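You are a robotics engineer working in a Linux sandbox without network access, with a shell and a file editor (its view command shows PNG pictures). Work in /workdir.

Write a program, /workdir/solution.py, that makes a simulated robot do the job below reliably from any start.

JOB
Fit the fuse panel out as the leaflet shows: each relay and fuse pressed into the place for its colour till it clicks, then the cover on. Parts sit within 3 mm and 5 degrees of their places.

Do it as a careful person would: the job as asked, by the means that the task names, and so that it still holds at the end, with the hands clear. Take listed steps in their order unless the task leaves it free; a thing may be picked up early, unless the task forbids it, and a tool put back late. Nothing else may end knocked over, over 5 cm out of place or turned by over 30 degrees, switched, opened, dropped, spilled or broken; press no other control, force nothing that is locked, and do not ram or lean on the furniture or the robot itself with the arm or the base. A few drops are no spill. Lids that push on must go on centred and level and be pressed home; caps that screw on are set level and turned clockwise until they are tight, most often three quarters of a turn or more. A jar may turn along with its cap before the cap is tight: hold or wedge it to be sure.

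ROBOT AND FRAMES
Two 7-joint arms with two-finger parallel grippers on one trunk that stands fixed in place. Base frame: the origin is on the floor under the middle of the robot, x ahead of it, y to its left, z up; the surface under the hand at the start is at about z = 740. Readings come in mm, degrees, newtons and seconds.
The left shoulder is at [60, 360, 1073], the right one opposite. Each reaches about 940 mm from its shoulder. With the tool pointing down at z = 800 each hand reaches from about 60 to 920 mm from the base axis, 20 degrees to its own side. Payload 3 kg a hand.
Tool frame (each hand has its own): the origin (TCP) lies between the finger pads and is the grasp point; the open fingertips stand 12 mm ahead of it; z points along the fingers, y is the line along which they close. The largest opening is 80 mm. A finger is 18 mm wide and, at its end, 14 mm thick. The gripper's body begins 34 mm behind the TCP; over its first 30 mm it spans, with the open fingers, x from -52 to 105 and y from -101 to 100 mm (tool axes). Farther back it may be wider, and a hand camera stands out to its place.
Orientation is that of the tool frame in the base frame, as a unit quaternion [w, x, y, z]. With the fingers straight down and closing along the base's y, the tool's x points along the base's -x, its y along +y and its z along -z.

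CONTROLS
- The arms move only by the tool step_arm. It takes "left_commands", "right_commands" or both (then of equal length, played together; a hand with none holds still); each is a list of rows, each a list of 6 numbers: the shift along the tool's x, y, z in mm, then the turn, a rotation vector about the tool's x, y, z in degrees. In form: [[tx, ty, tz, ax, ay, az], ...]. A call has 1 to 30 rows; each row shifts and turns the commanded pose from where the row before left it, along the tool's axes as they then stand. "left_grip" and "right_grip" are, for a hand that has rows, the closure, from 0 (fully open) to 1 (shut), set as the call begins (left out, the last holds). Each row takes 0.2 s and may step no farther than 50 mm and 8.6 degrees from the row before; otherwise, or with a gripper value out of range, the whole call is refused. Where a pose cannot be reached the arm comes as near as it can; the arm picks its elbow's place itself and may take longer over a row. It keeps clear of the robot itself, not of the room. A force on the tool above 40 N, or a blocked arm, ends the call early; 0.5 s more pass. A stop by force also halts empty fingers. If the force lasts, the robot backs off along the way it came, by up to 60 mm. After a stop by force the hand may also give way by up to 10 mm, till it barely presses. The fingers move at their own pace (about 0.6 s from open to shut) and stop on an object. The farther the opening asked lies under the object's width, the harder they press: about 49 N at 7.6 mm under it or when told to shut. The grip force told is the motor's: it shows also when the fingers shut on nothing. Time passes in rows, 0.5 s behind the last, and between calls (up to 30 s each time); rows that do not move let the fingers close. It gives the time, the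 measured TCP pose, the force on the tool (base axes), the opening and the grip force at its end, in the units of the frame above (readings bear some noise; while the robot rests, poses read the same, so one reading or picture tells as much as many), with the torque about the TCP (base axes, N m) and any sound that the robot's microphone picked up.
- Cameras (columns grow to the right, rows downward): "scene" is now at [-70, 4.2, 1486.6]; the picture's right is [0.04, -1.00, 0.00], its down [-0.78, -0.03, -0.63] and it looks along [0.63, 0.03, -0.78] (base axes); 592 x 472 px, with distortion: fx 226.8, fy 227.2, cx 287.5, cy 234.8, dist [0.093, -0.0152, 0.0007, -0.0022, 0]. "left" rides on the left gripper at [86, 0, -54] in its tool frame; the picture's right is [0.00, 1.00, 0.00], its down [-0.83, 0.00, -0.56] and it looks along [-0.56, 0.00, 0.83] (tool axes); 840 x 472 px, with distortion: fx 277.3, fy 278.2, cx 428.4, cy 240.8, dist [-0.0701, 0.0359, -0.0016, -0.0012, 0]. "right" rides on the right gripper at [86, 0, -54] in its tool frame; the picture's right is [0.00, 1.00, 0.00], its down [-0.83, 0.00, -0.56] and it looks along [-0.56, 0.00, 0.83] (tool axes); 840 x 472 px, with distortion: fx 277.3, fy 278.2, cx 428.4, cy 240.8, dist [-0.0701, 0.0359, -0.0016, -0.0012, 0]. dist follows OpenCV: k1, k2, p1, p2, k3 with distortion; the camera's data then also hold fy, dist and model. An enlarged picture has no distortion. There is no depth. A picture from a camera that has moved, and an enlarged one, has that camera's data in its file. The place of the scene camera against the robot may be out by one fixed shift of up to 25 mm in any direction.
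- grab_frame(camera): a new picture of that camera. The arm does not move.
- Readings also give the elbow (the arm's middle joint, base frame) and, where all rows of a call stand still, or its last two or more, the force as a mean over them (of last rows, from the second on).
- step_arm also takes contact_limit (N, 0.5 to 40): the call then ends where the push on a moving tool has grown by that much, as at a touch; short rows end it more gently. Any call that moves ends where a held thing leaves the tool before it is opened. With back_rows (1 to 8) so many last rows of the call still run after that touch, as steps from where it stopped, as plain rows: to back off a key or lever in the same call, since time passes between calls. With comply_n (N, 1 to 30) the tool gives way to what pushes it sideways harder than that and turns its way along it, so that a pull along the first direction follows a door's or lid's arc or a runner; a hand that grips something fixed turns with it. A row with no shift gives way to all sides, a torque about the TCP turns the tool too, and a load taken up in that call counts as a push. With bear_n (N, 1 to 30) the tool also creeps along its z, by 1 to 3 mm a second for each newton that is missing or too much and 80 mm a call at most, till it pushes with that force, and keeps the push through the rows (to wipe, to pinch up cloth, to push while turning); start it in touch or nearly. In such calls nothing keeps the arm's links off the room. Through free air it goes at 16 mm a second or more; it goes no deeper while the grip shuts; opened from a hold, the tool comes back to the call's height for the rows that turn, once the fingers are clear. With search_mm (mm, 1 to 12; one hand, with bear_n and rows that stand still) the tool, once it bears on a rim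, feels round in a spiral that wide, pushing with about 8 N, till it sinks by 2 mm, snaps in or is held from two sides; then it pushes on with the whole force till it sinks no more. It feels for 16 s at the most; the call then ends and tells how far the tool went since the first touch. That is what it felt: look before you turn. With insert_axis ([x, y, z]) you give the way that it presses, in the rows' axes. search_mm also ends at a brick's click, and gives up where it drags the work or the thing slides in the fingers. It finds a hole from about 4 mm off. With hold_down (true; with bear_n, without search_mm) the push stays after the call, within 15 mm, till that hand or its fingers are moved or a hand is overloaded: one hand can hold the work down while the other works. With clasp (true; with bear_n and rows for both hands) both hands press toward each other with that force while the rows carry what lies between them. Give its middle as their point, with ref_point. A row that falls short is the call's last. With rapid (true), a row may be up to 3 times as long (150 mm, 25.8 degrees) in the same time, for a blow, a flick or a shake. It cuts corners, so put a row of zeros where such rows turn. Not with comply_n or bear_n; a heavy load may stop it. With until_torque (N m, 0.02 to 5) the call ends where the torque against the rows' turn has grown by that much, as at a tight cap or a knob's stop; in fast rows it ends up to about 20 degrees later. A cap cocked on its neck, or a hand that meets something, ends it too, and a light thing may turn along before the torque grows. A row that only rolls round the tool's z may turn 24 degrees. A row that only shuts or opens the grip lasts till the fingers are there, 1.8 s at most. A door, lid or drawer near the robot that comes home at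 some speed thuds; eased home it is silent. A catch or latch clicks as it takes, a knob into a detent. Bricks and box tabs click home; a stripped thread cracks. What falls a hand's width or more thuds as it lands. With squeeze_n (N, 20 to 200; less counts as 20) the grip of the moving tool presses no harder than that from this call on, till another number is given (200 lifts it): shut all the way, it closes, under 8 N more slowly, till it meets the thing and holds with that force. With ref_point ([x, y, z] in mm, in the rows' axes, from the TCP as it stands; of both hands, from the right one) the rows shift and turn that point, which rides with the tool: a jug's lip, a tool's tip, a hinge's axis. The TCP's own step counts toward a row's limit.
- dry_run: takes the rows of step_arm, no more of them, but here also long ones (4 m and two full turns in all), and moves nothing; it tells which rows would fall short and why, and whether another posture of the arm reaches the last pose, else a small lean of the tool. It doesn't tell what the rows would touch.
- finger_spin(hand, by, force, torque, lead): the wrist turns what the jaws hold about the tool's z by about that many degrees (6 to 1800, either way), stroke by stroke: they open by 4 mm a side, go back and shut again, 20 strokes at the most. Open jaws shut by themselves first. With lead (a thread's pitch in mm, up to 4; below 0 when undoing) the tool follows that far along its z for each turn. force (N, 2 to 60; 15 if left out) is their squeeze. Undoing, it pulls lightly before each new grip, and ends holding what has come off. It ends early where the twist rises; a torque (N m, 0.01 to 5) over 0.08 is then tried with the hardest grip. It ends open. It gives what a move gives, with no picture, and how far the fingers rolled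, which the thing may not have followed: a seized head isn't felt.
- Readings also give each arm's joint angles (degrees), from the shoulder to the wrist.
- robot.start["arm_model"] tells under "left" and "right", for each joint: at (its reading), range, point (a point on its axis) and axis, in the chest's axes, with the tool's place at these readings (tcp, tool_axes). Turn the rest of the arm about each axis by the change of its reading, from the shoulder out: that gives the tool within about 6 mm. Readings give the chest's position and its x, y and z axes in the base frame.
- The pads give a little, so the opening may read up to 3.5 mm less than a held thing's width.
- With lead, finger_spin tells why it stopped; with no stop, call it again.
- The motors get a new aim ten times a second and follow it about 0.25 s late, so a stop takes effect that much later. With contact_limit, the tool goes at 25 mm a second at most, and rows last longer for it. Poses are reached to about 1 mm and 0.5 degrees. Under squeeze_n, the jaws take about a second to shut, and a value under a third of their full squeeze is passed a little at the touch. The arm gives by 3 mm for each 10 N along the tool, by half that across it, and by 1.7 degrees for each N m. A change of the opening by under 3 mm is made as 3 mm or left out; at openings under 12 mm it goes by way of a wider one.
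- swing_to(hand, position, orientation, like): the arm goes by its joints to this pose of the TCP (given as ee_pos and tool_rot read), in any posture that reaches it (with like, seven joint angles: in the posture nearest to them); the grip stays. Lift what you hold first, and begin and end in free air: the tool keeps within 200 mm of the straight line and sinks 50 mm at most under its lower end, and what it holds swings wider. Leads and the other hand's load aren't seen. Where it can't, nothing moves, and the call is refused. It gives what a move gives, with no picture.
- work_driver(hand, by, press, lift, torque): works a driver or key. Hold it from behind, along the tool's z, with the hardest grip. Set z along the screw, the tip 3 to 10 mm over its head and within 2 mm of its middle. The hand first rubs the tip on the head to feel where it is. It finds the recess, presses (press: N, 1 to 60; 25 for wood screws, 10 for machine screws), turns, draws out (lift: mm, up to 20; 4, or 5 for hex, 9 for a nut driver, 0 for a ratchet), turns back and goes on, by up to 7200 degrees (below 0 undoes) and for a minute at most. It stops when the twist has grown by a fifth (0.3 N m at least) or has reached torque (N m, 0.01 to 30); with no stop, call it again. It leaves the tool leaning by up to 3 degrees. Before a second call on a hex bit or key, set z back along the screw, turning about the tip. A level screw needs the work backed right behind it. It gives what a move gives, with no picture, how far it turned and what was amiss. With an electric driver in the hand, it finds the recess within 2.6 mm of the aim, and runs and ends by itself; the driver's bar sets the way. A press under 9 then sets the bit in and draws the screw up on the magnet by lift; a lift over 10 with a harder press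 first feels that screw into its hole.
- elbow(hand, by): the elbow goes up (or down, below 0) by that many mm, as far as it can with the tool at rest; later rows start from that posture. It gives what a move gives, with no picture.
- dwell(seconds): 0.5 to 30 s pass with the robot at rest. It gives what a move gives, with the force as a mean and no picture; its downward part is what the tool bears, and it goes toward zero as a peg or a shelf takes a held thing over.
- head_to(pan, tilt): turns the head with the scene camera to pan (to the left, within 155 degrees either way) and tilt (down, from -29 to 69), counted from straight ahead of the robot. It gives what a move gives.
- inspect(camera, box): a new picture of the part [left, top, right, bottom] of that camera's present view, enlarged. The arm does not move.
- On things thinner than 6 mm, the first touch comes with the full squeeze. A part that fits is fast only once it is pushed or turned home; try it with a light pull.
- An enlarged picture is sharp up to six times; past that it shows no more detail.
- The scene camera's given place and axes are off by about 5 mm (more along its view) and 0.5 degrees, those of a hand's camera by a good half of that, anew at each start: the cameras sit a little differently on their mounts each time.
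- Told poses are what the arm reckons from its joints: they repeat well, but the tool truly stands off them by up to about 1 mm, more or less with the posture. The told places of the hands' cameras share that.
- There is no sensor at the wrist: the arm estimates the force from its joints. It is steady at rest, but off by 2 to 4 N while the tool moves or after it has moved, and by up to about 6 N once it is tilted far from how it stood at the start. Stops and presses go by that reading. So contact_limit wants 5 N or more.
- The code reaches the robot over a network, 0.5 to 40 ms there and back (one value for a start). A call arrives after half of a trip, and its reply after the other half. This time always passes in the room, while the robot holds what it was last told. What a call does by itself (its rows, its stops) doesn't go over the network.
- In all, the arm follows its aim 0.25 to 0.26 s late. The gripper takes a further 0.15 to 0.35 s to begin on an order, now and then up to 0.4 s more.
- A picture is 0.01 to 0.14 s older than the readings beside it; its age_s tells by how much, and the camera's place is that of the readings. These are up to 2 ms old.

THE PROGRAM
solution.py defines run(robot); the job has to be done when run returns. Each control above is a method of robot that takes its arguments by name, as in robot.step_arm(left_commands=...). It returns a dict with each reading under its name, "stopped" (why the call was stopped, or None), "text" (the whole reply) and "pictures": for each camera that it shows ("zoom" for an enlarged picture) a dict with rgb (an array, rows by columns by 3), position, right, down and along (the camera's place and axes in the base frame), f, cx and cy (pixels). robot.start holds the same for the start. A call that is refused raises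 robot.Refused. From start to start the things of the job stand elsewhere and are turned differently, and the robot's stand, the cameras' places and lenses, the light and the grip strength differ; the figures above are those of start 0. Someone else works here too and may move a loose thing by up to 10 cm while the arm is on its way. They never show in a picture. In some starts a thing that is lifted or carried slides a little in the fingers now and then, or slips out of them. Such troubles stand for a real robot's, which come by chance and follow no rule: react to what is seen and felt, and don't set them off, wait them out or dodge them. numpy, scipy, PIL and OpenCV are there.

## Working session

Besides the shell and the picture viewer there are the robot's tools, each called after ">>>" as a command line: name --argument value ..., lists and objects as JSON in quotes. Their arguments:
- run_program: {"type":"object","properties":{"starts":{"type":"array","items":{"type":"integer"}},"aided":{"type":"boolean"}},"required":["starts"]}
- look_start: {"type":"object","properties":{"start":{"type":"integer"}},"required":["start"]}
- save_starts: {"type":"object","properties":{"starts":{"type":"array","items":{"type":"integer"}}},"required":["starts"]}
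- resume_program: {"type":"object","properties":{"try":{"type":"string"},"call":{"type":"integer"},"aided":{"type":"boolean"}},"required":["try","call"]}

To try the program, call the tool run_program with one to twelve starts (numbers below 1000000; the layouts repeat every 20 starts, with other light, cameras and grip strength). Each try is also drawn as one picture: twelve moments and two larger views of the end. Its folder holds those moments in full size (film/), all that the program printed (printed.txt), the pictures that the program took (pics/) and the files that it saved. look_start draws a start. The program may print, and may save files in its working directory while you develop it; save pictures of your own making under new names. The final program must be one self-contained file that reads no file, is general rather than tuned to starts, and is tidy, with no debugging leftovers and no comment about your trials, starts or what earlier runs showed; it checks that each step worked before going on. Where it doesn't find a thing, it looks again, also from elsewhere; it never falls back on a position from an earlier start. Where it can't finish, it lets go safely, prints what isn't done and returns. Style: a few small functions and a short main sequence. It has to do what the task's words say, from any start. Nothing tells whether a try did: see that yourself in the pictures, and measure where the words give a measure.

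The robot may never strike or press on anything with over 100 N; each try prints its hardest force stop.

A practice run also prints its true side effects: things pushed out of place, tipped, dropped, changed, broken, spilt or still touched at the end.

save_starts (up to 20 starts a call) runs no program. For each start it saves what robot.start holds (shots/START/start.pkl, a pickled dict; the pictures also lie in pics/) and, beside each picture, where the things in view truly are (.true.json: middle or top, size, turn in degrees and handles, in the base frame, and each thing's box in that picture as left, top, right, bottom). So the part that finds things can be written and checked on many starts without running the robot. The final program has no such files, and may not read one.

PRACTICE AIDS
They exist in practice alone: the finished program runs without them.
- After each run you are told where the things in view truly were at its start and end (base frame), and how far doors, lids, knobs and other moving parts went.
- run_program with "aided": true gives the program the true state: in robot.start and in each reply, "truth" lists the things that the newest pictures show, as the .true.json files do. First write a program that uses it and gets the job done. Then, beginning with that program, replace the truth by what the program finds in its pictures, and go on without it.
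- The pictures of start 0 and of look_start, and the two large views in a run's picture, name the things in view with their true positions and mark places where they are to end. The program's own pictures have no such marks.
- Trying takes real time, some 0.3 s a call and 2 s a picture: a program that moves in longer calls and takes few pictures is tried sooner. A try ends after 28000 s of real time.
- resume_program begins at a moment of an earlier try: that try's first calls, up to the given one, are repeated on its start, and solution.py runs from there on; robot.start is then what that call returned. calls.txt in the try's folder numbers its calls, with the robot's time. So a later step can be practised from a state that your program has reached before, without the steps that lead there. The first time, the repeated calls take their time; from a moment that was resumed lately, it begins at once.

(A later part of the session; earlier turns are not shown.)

>>> run_program --starts '[221,244,266,289,310,333,354,376,397,419]' --aided false

```text
start 221: the program ran to its end; ended at 843 s after 563 calls; force stops 0; side effects: none; picture: runs/041_start221/film.png
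truly, at the start (base frame, mm): fuse panel cover middle [687.0, -440.0, 768.0], turned -108.0 degrees; green blade fuse middle [702.0, 305.0, 744.0], turned -39.0 degrees; red blade fuse middle [437.0, 169.0, 744.0], turned -51.0 degrees; yellow blade fuse middle [686.0, 143.0, 744.0], turned -8.0 degrees; blue blade fuse middle [407.0, 231.0, 744.0], turned -11.0 degrees; yellow blade fuse middle [420.0, 40.0, 744.0], turned 86.0 degrees; orange blade fuse middle [362.0, 332.0, 744.0], turned -176.0 degrees; green blade fuse middle [724.0, 236.0, 744.0], turned 140.0 degrees; white plug-in relay middle [694.0, -174.0, 751.0], turned 139.0 degrees; purple plug-in relay middle [444.0, -407.0, 751.0], turned -148.0 degrees; purple plug-in relay middle [736.0, -36.0, 751.0], turned 143.0 degrees; teal plug-in relay middle [458.0, -214.0, 751.0], turned 48.0 degrees; relay strip middle [495.0, -270.0, 749.0], turned -109.0 degrees; fuse strip middle [565.0, 305.0, 749.0], turned -90.0 degrees; leaflet middle [889.0, -73.0, 873.0], turned -93.0 degrees
truly, at the end (base frame, mm): fuse panel cover middle [575.0, 0.0, 792.0], turned -90.0 degrees; green blade fuse middle [553.0, 87.0, 775.0], turned -90.0 degrees; red blade fuse middle [553.0, 58.0, 775.0], turned -90.0 degrees; yellow blade fuse middle [553.0, -29.0, 775.0], turned 90.0 degrees; blue blade fuse middle [553.0, 0.0, 775.0], turned 90.0 degrees; yellow blade fuse middle [553.0, 29.0, 775.0], turned 90.0 degrees; orange blade fuse middle [553.0, -58.0, 775.0], turned 90.0 degrees; green blade fuse middle [553.0, -87.0, 775.0], turned 90.0 degrees; white plug-in relay middle [603.0, 75.0, 778.0], turned -90.0 degrees; purple plug-in relay middle [603.0, 25.0, 778.0], turned -90.0 degrees; purple plug-in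 relay middle [603.0, -25.0, 779.0], turned -90.0 degrees; teal plug-in relay middle [603.0, -75.0, 778.0], turned -90.0 degrees; relay strip middle [495.0, -270.0, 749.0], turned -109.0 degrees; fuse strip middle [565.0, 305.0, 749.0], turned -90.0 degrees

start 244: the program ran to its end; ended at 1077 s after 732 calls; force stops 1, the hardest at 46 N; side effects: none; picture: runs/041_start244/film.png
truly, at the start (base frame, mm): fuse panel cover middle [753.0, -242.0, 768.0], turned 92.0 degrees; green blade fuse middle [795.0, 211.0, 744.0], turned -59.0 degrees; red blade fuse middle [745.0, 288.0, 744.0], turned -160.0 degrees; yellow blade fuse middle [529.0, 476.0, 744.0], turned 97.0 degrees; blue blade fuse middle [684.0, 296.0, 744.0], turned -43.0 degrees; yellow blade fuse middle [756.0, 85.0, 744.0], turned -81.0 degrees; orange blade fuse middle [743.0, 386.0, 744.0], turned 79.0 degrees; green blade fuse middle [429.0, 224.0, 744.0], turned 100.0 degrees; white plug-in relay middle [481.0, -83.0, 751.0], turned 5.0 degrees; purple plug-in relay middle [762.0, -422.0, 751.0], turned 78.0 degrees; purple plug-in relay middle [475.0, -175.0, 751.0], turned 110.0 degrees; teal plug-in relay middle [579.0, -442.0, 751.0], turned 167.0 degrees; relay strip middle [585.0, -285.0, 749.0], turned -90.0 degrees; fuse strip middle [615.0, 305.0, 749.0], turned -90.0 degrees; leaflet middle [938.0, 28.0, 873.0], turned -89.0 degrees
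truly, at the end (base frame, mm): fuse panel cover middle [625.0, 0.0, 792.0], turned 90.0 degrees; green blade fuse middle [603.0, -87.0, 775.0], turned -90.0 degrees; red blade fuse middle [603.0, 58.0, 775.0], turned 90.0 degrees; yellow blade fuse middle [603.0, 29.0, 775.0], turned 90.0 degrees; blue blade fuse middle [603.0, 0.0, 775.0], turned -90.0 degrees; yellow blade fuse middle [603.0, -29.0, 775.0], turned -90.0 degrees; orange blade fuse middle [603.0, -58.0, 775.0], turned 90.0 degrees; green blade fuse middle [603.0, 87.0, 775.0], turned 90.0 degrees; white plug-in relay middle [653.0, 75.0, 778.0], turned -90.0 degrees; purple plug-in relay middle [653.0, -25.0, 778.0], turned -90.0 degrees; purple plug-in relay middle [653.0, 25.0, 779.0], turned -90.0 degrees; teal plug-in relay middle [653.0, -75.0, 779.0], turned -90.0 degrees; relay strip middle [585.0, -285.0, 749.0], turned -90.0 degrees; fuse strip middle [615.0, 305.0, 749.0], turned -90.0 degrees
Setback: the fingers closed on 0.0 mm instead of 29 mm.
Setback: the left arm was stopped: stopped in row 13 (left hand): the held thing left the tool; the commanded pose is now the measured one.

start 266: the program ran to its end; ended at 1091 s after 700 calls; force stops 0; side effects: none; picture: runs/041_start266/film.png
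truly, at the start (base frame, mm): fuse panel cover middle [754.0, -289.0, 768.0], turned -88.0 degrees; green blade fuse middle [503.0, 77.0, 744.0], turned 110.0 degrees; red blade fuse middle [779.0, 99.0, 744.0], turned -37.0 degrees; yellow blade fuse middle [491.0, 256.0, 744.0], turned -110.0 degrees; blue blade fuse middle [608.0, 437.0, 744.0], turned -56.0 degrees; yellow blade fuse middle [718.0, 237.0, 744.0], turned 164.0 degrees; orange blade fuse middle [560.0, 227.0, 744.0], turned -37.0 degrees; green blade fuse middle [799.0, 316.0, 744.0], turned 7.0 degrees; white plug-in relay middle [664.0, -138.0, 754.0], turned -90.0 degrees; purple plug-in relay middle [558.0, -342.0, 751.0], turned -109.0 degrees; purple plug-in relay middle [804.0, -4.0, 751.0], turned 17.0 degrees; teal plug-in relay middle [618.0, -454.0, 751.0], turned 94.0 degrees; relay strip middle [635.0, -285.0, 749.0], turned -90.0 degrees; fuse strip middle [665.0, 305.0, 749.0], turned -90.0 degrees
truly, at the end (base frame, mm): fuse panel cover middle [675.0, 0.0, 792.0], turned -90.0 degrees; green blade fuse middle [653.0, -87.0, 775.0], turned 90.0 degrees; red blade fuse middle [653.0, 58.0, 775.0], turned 90.0 degrees; yellow blade fuse middle [653.0, -29.0, 775.0], turned 90.0 degrees; blue blade fuse middle [653.0, 0.0, 775.0], turned 90.0 degrees; yellow blade fuse middle [653.0, 29.0, 775.0], turned 90.0 degrees; orange blade fuse middle [652.0, -58.0, 775.0], turned -90.0 degrees; green blade fuse middle [654.0, 87.0, 775.0], turned 90.0 degrees; white plug-in relay middle [703.0, 75.0, 778.0], turned -90.0 degrees; purple plug-in relay middle [703.0, -25.0, 778.0], turned -90.0 degrees; purple plug-in relay middle [703.0, 25.0, 778.0], turned -90.0 degrees; teal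 plug-in relay middle [703.0, -75.0, 778.0], turned 90.0 degrees; relay strip middle [635.0, -285.0, 749.0], turned -90.0 degrees; fuse strip middle [665.0, 305.0, 749.0], turned -90.0 degrees
Setback: the right arm was stopped: stopped in row 25 (right hand): the held thing left the tool; the commanded pose is now the measured one.
Setback: the left arm was stopped: stopped in row 7 (left hand): the held thing left the tool; the commanded pose is now the measured one.
Setback: the fingers closed on 0.0 mm instead of 29 mm.

start 289: the program ran to its end; ended at 971 s after 654 calls; force stops 0; side effects: none; picture: runs/041_start289/film.png
truly, at the start (base frame, mm): fuse panel cover middle [790.0, -266.0, 768.0], turned -28.0 degrees; green blade fuse middle [721.0, 217.0, 744.0], turned 68.0 degrees; red blade fuse middle [527.0, 57.0, 744.0], turned -19.0 degrees; yellow blade fuse middle [671.0, 315.0, 744.0], turned -175.0 degrees; blue blade fuse middle [548.0, 216.0, 744.0], turned 25.0 degrees; yellow blade fuse middle [722.0, 63.0, 744.0], turned -166.0 degrees; orange blade fuse middle [408.0, 117.0, 744.0], turned 1.0 degrees; green blade fuse middle [667.0, 538.0, 744.0], turned 54.0 degrees; white plug-in relay middle [677.0, -77.0, 757.0], turned -23.0 degrees; purple plug-in relay middle [396.0, -283.0, 751.0], turned 148.0 degrees; purple plug-in relay middle [656.0, -446.0, 751.0], turned -106.0 degrees; teal plug-in relay middle [524.0, -13.0, 751.0], turned 95.0 degrees; relay strip middle [585.0, -235.0, 749.0], turned -90.0 degrees; fuse strip middle [615.0, 355.0, 749.0], turned -90.0 degrees; leaflet middle [905.0, 102.0, 873.0], turned -96.0 degrees
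truly, at the end (base frame, mm): fuse panel cover middle [625.0, 50.0, 792.0], turned 90.0 degrees; green blade fuse middle [603.0, -37.0, 775.0], turned 90.0 degrees; red blade fuse middle [603.0, 108.0, 775.0], turned 90.0 degrees; yellow blade fuse middle [603.0, 21.0, 775.0], turned 90.0 degrees; blue blade fuse middle [603.0, 50.0, 775.0], turned 90.0 degrees; yellow blade fuse middle [603.0, 79.0, 775.0], turned 90.0 degrees; orange blade fuse middle [603.0, -8.0, 775.0], turned 90.0 degrees; green blade fuse middle [603.0, 137.0, 775.0], turned 90.0 degrees; white plug-in relay middle [653.0, 126.0, 779.0], turned 90.0 degrees; purple plug-in relay middle [653.0, 25.0, 779.0], turned -90.0 degrees; purple plug-in relay middle [653.0, 75.0, 778.0], turned -90.0 degrees; teal plug-in relay middle [653.0, -25.0, 778.0], turned 90.0 degrees; fuse strip middle [615.0, 355.0, 749.0], turned -90.0 degrees; relay strip middle [585.0, -235.0, 749.0], turned -90.0 degrees
Setback: the right arm was stopped: stopped in row 5 (right hand): the held thing left the tool; the commanded pose is now the measured one.
Setback: the fingers closed on 0.0 mm instead of 29 mm.

start 310: the program ran to its end; ended at 795 s after 548 calls; force stops 0; side effects: none; picture: runs/041_start310/film.png
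truly, at the start (base frame, mm): fuse panel cover middle [728.0, -285.0, 768.0], turned -42.0 degrees; green blade fuse middle [399.0, 116.0, 744.0], turned -42.0 degrees; red blade fuse middle [704.0, 166.0, 744.0], turned 127.0 degrees; yellow blade fuse middle [389.0, 249.0, 744.0], turned 139.0 degrees; blue blade fuse middle [713.0, 328.0, 744.0], turned -77.0 degrees; yellow blade fuse middle [554.0, 217.0, 744.0], turned -70.0 degrees; orange blade fuse middle [411.0, 384.0, 744.0], turned 28.0 degrees; green blade fuse middle [634.0, 228.0, 744.0], turned 111.0 degrees; white plug-in relay middle [435.0, -303.0, 751.0], turned -147.0 degrees; purple plug-in relay middle [374.0, -72.0, 751.0], turned -139.0 degrees; purple plug-in relay middle [712.0, -14.0, 751.0], turned -138.0 degrees; teal plug-in relay middle [447.0, 14.0, 751.0], turned 83.0 degrees; relay strip middle [535.0, -235.0, 749.0], turned -90.0 degrees; fuse strip middle [565.0, 355.0, 749.0], turned -90.0 degrees; leaflet middle [864.0, 79.0, 873.0], turned -90.0 degrees
truly, at the end (base frame, mm): fuse panel cover middle [575.0, 50.0, 792.0], turned -90.0 degrees; green blade fuse middle [553.0, -37.0, 775.0], turned 90.0 degrees; red blade fuse middle [554.0, 108.0, 775.0], turned 90.0 degrees; yellow blade fuse middle [553.0, 79.0, 775.0], turned 90.0 degrees; blue blade fuse middle [553.0, 50.0, 775.0], turned 90.0 degrees; yellow blade fuse middle [553.0, 21.0, 775.0], turned 90.0 degrees; orange blade fuse middle [553.0, -8.0, 775.0], turned 90.0 degrees; green blade fuse middle [553.0, 137.0, 775.0], turned 90.0 degrees; white plug-in relay middle [603.0, 125.0, 778.0], turned -90.0 degrees; purple plug-in relay middle [603.0, 25.0, 778.0], turned -90.0 degrees; purple plug-in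 relay middle [602.0, 75.0, 778.0], turned -90.0 degrees; teal plug-in relay middle [603.0, -25.0, 778.0], turned 90.0 degrees; fuse strip middle [565.0, 355.0, 749.0], turned -90.0 degrees; relay strip middle [535.0, -235.0, 749.0], turned -90.0 degrees

start 333: the program ran to its end; ended at 975 s after 634 calls; force stops 0; side effects: none; picture: runs/041_start333/film.png
truly, at the start (base frame, mm): fuse panel cover middle [777.0, -424.0, 768.0], turned 12.0 degrees; green blade fuse middle [790.0, -23.0, 744.0], turned 143.0 degrees; red blade fuse middle [444.0, 125.0, 744.0], turned -115.0 degrees; yellow blade fuse middle [490.0, 209.0, 744.0], turned -36.0 degrees; blue blade fuse middle [673.0, 455.0, 744.0], turned 77.0 degrees; yellow blade fuse middle [641.0, 83.0, 748.0], turned 81.0 degrees; orange blade fuse middle [743.0, -108.0, 744.0], turned -24.0 degrees; green blade fuse middle [718.0, 294.0, 744.0], turned 141.0 degrees; white plug-in relay middle [800.0, -177.0, 751.0], turned -49.0 degrees; purple plug-in relay middle [426.0, -444.0, 751.0], turned -5.0 degrees; purple plug-in relay middle [447.0, -215.0, 751.0], turned 86.0 degrees; teal plug-in relay middle [759.0, -255.0, 751.0], turned 103.0 degrees; relay strip middle [585.0, -335.0, 749.0], turned -90.0 degrees; fuse strip middle [615.0, 255.0, 749.0], turned -90.0 degrees
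truly, at the end (base frame, mm): fuse panel cover middle [625.0, -50.0, 792.0], turned 90.0 degrees; green blade fuse middle [603.0, 37.0, 775.0], turned 90.0 degrees; red blade fuse middle [603.0, 8.0, 775.0], turned 90.0 degrees; yellow blade fuse middle [603.0, -79.0, 775.0], turned 90.0 degrees; blue blade fuse middle [603.0, -50.0, 775.0], turned 90.0 degrees; yellow blade fuse middle [603.0, -21.0, 775.0], turned 90.0 degrees; orange blade fuse middle [603.0, -108.0, 775.0], turned -90.0 degrees; green blade fuse middle [603.0, -137.0, 775.0], turned 90.0 degrees; white plug-in relay middle [653.0, 25.0, 778.0], turned -90.0 degrees; purple plug-in relay middle [653.0, -75.0, 779.0], turned -90.0 degrees; purple plug-in relay middle [653.0, -25.0, 778.0], turned 90.0 degrees; teal plug-in relay middle [653.0, -125.0, 778.0], turned 90.0 degrees; relay strip middle [585.0, -335.0, 749.0], turned -90.0 degrees; fuse strip middle [615.0, 255.0, 749.0], turned -90.0 degrees
Setback: the left hand did not get to its aim: stopped in row 7 (left hand): the held thing left the tool; the commanded pose is now the measured one.

start 354: the program ran to its end; ended at 857 s after 610 calls; force stops 1, the hardest at 41 N; side effects: none; picture: runs/041_start354/film.png
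truly, at the start (base frame, mm): fuse panel cover middle [714.0, -238.0, 768.0], turned 95.0 degrees; green blade fuse middle [691.0, 241.0, 744.0], turned -22.0 degrees; red blade fuse middle [491.0, 549.0, 744.0], turned 117.0 degrees; yellow blade fuse middle [649.0, 110.0, 744.0], turned -94.0 degrees; blue blade fuse middle [360.0, 209.0, 744.0], turned 108.0 degrees; yellow blade fuse middle [467.0, 328.0, 744.0], turned 120.0 degrees; orange blade fuse middle [710.0, 36.0, 744.0], turned 107.0 degrees; green blade fuse middle [442.0, 49.0, 744.0], turned -88.0 degrees; white plug-in relay middle [658.0, -35.0, 751.0], turned 173.0 degrees; purple plug-in relay middle [571.0, -320.0, 751.0], turned -65.0 degrees; purple plug-in relay middle [412.0, 140.0, 751.0], turned 48.0 degrees; teal plug-in relay middle [704.0, 138.0, 751.0], turned 140.0 degrees; fuse strip middle [565.0, 405.0, 749.0], turned -90.0 degrees; relay strip middle [535.0, -185.0, 749.0], turned -90.0 degrees; leaflet middle [856.0, 140.0, 873.0], turned -87.0 degrees
truly, at the end (base frame, mm): fuse panel cover middle [575.0, 99.0, 792.0], turned 90.0 degrees; green blade fuse middle [553.0, 13.0, 775.0], turned -90.0 degrees; red blade fuse middle [553.0, 158.0, 775.0], turned 90.0 degrees; yellow blade fuse middle [553.0, 71.0, 775.0], turned 90.0 degrees; blue blade fuse middle [553.0, 100.0, 775.0], turned 90.0 degrees; yellow blade fuse middle [553.0, 129.0, 775.0], turned 90.0 degrees; orange blade fuse middle [553.0, 42.0, 775.0], turned 90.0 degrees; green blade fuse middle [553.0, 187.0, 776.0], turned -90.0 degrees; white plug-in relay middle [603.0, 175.0, 778.0], turned -90.0 degrees; purple plug-in relay middle [603.0, 125.0, 778.0], turned -90.0 degrees; purple plug-in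 relay middle [603.0, 75.0, 778.0], turned 90.0 degrees; teal plug-in relay middle [603.0, 25.0, 779.0], turned 90.0 degrees; fuse strip middle [565.0, 405.0, 749.0], turned -90.0 degrees; relay strip middle [535.0, -185.0, 749.0], turned -90.0 degrees

start 376: the program ran to its end; ended at 830 s after 555 calls; force stops 0; side effects: none; picture: runs/041_start376/film.png
truly, at the start (base frame, mm): fuse panel cover middle [727.0, -343.0, 768.0], turned -113.0 degrees; green blade fuse middle [492.0, 16.0, 744.0], turned 100.0 degrees; red blade fuse middle [427.0, 97.0, 744.0], turned 30.0 degrees; yellow blade fuse middle [486.0, 149.0, 744.0], turned 37.0 degrees; blue blade fuse middle [441.0, -79.0, 744.0], turned 116.0 degrees; yellow blade fuse middle [617.0, 435.0, 744.0], turned 173.0 degrees; orange blade fuse middle [678.0, 303.0, 744.0], turned -46.0 degrees; green blade fuse middle [650.0, 225.0, 744.0], turned -142.0 degrees; white plug-in relay middle [586.0, -287.0, 751.0], turned -178.0 degrees; purple plug-in relay middle [457.0, -172.0, 751.0], turned 15.0 degrees; purple plug-in relay middle [679.0, 29.0, 751.0], turned -179.0 degrees; teal plug-in relay middle [416.0, -429.0, 751.0], turned 78.0 degrees; fuse strip middle [565.0, 255.0, 749.0], turned -90.0 degrees; relay strip middle [535.0, -335.0, 749.0], turned -90.0 degrees; leaflet middle [840.0, 40.0, 873.0], turned -89.0 degrees
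truly, at the end (base frame, mm): fuse panel cover middle [575.0, -50.0, 792.0], turned -90.0 degrees; green blade fuse middle [553.0, -137.0, 775.0], turned 90.0 degrees; red blade fuse middle [553.0, 8.0, 775.0], turned 90.0 degrees; yellow blade fuse middle [553.0, -21.0, 775.0], turned 90.0 degrees; blue blade fuse middle [553.0, -50.0, 775.0], turned -90.0 degrees; yellow blade fuse middle [553.0, -79.0, 775.0], turned 90.0 degrees; orange blade fuse middle [553.0, -108.0, 775.0], turned 90.0 degrees; green blade fuse middle [553.0, 37.0, 775.0], turned 90.0 degrees; white plug-in relay middle [603.0, 25.0, 779.0], turned -90.0 degrees; purple plug-in relay middle [603.0, -75.0, 778.0], turned -90.0 degrees; purple plug-in relay middle [603.0, -25.0, 779.0], turned 90.0 degrees; teal plug-in relay middle [603.0, -125.0, 779.0], turned -90.0 degrees; relay strip middle [535.0, -335.0, 749.0], turned -90.0 degrees; fuse strip middle [565.0, 255.0, 749.0], turned -90.0 degrees

start 397: the program ran to its end; ended at 906 s after 612 calls; force stops 0; side effects: none; picture: runs/041_start397/film.png
truly, at the start (base frame, mm): fuse panel cover middle [728.0, -393.0, 768.0], turned -86.0 degrees; green blade fuse middle [467.0, 71.0, 744.0], turned -150.0 degrees; red blade fuse middle [750.0, -47.0, 744.0], turned -93.0 degrees; yellow blade fuse middle [763.0, -112.0, 744.0], turned 174.0 degrees; blue blade fuse middle [477.0, -1.0, 744.0], turned -160.0 degrees; yellow blade fuse middle [709.0, 107.0, 744.0], turned 85.0 degrees; orange blade fuse middle [673.0, 381.0, 744.0], turned 50.0 degrees; green blade fuse middle [797.0, 200.0, 744.0], turned -142.0 degrees; white plug-in relay middle [631.0, -428.0, 751.0], turned -105.0 degrees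; purple plug-in relay middle [483.0, -513.0, 751.0], turned -107.0 degrees; purple plug-in relay middle [754.0, -183.0, 751.0], turned 117.0 degrees; teal plug-in relay middle [471.0, -78.0, 751.0], turned -52.0 degrees; relay strip middle [585.0, -385.0, 749.0], turned -90.0 degrees; fuse strip middle [615.0, 205.0, 749.0], turned -90.0 degrees
truly, at the end (base frame, mm): fuse panel cover middle [625.0, -100.0, 792.0], turned -90.0 degrees; green blade fuse middle [603.0, -13.0, 775.0], turned 90.0 degrees; red blade fuse middle [603.0, -42.0, 775.0], turned -90.0 degrees; yellow blade fuse middle [603.0, -129.0, 775.0], turned -90.0 degrees; blue blade fuse middle [603.0, -100.0, 775.0], turned -90.0 degrees; yellow blade fuse middle [603.0, -71.0, 775.0], turned 90.0 degrees; orange blade fuse middle [603.0, -158.0, 775.0], turned 90.0 degrees; green blade fuse middle [603.0, -187.0, 775.0], turned 90.0 degrees; white plug-in relay middle [653.0, -25.0, 779.0], turned -90.0 degrees; purple plug-in relay middle [653.0, -125.0, 779.0], turned -90.0 degrees; purple plug-in relay middle [653.0, -75.0, 778.0], turned -90.0 degrees; teal plug-in relay middle [653.0, -175.0, 778.0], turned 90.0 degrees; relay strip middle [585.0, -385.0, 749.0], turned -90.0 degrees; fuse strip middle [615.0, 205.0, 749.0], turned -90.0 degrees

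start 419: the program ran to its end; ended at 914 s after 618 calls; force stops 0; side effects: none; picture: runs/041_start419/film.png
truly, at the start (base frame, mm): fuse panel cover middle [881.0, -333.0, 768.0], turned -94.0 degrees; green blade fuse middle [806.0, 144.0, 744.0], turned -30.0 degrees; red blade fuse middle [593.0, 309.0, 744.0], turned -165.0 degrees; yellow blade fuse middle [719.0, 323.0, 744.0], turned -171.0 degrees; blue blade fuse middle [798.0, 228.0, 744.0], turned -146.0 degrees; yellow blade fuse middle [647.0, 464.0, 744.0], turned 28.0 degrees; orange blade fuse middle [560.0, 154.0, 744.0], turned -20.0 degrees; green blade fuse middle [651.0, 381.0, 744.0], turned 161.0 degrees; white plug-in relay middle [591.0, 7.0, 751.0], turned 135.0 degrees; purple plug-in relay middle [740.0, -143.0, 751.0], turned -30.0 degrees; purple plug-in relay middle [835.0, -131.0, 751.0], turned -53.0 degrees; teal plug-in relay middle [480.0, -88.0, 751.0], turned -144.0 degrees; relay strip middle [685.0, -235.0, 749.0], turned -90.0 degrees; fuse strip middle [766.0, 395.0, 749.0], turned -86.0 degrees
truly, at the end (base frame, mm): fuse panel cover middle [725.0, 50.0, 792.0], turned -90.0 degrees; green blade fuse middle [703.0, -37.0, 775.0], turned 90.0 degrees; red blade fuse middle [703.0, 108.0, 775.0], turned -90.0 degrees; yellow blade fuse middle [703.0, 21.0, 775.0], turned 90.0 degrees; blue blade fuse middle [702.0, 50.0, 775.0], turned 90.0 degrees; yellow blade fuse middle [703.0, 79.0, 775.0], turned 90.0 degrees; orange blade fuse middle [703.0, -8.0, 775.0], turned 90.0 degrees; green blade fuse middle [703.0, 137.0, 775.0], turned -90.0 degrees; white plug-in relay middle [753.0, 125.0, 779.0], turned -90.0 degrees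; purple plug-in relay middle [753.0, 25.0, 778.0], turned -90.0 degrees; purple plug-in relay middle [753.0, 75.0, 778.0], turned -90.0 degrees; teal plug-in relay middle [753.0, -25.0, 778.0], turned 90.0 degrees
```

View /workdir/runs/041_start266/film.png

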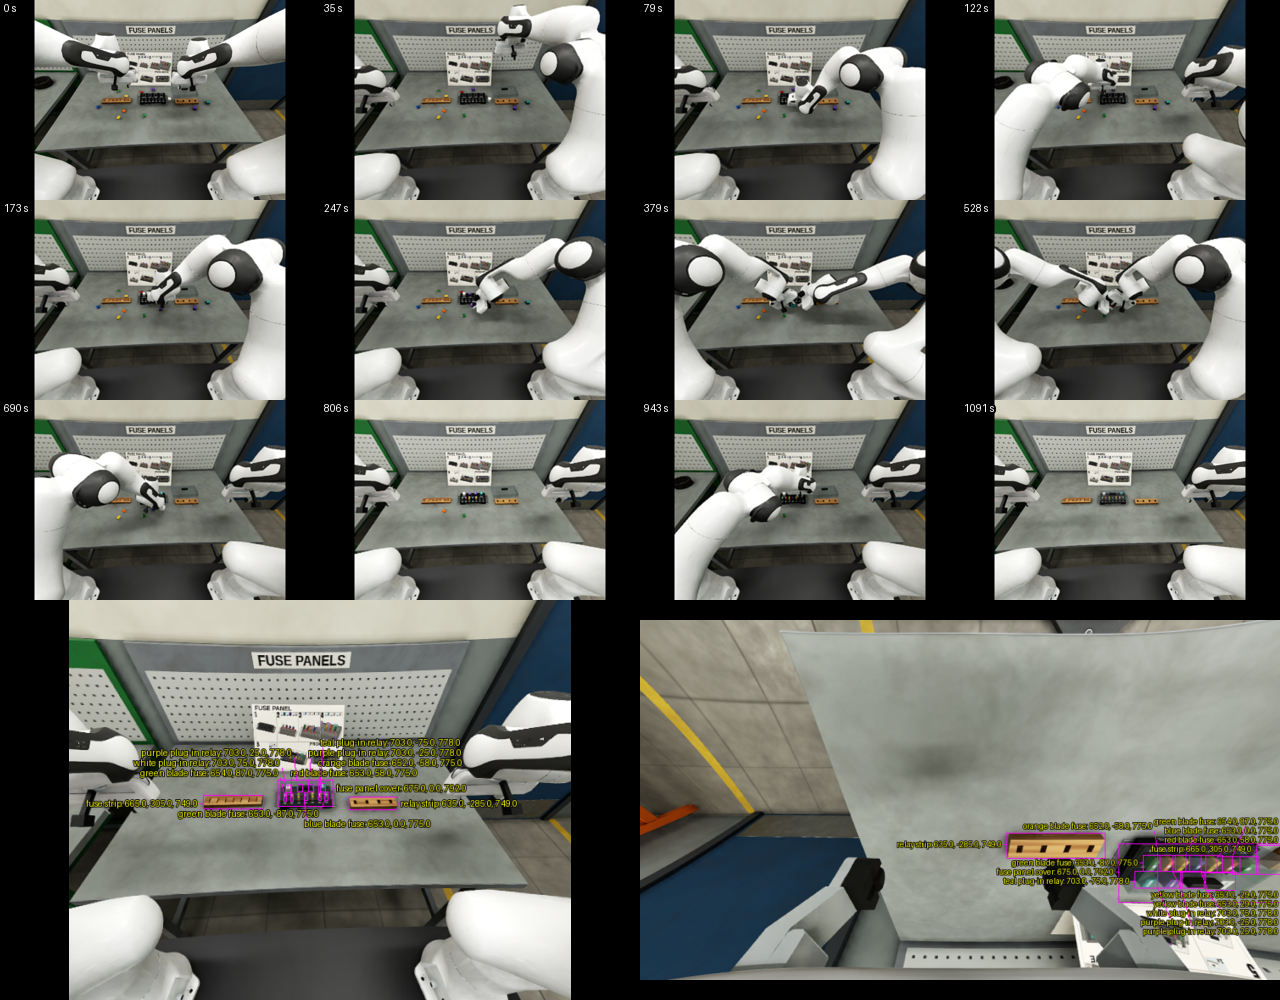

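```bash
cd /workdir && cat runs/035_*/printed.txt runs/036_*/printed.txt runs/041_*/printed.txt | sed -E 's/.*(the held thing left the tool).*/\1/; s/instead of.*//' | sort | uniq -c; cmp solution.py runs/041_start419/solution.py && echo "solution.py is the tested file"
```

```text
      1 Setback: it found no way there; nothing moved.
      1 Setback: no orange part could be taken up.
      8 Setback: the fingers closed on 0.0 mm 
      1 Setback: the green fuse is not where it was.
     15 the held thing left the tool
solution.py is the tested file
```

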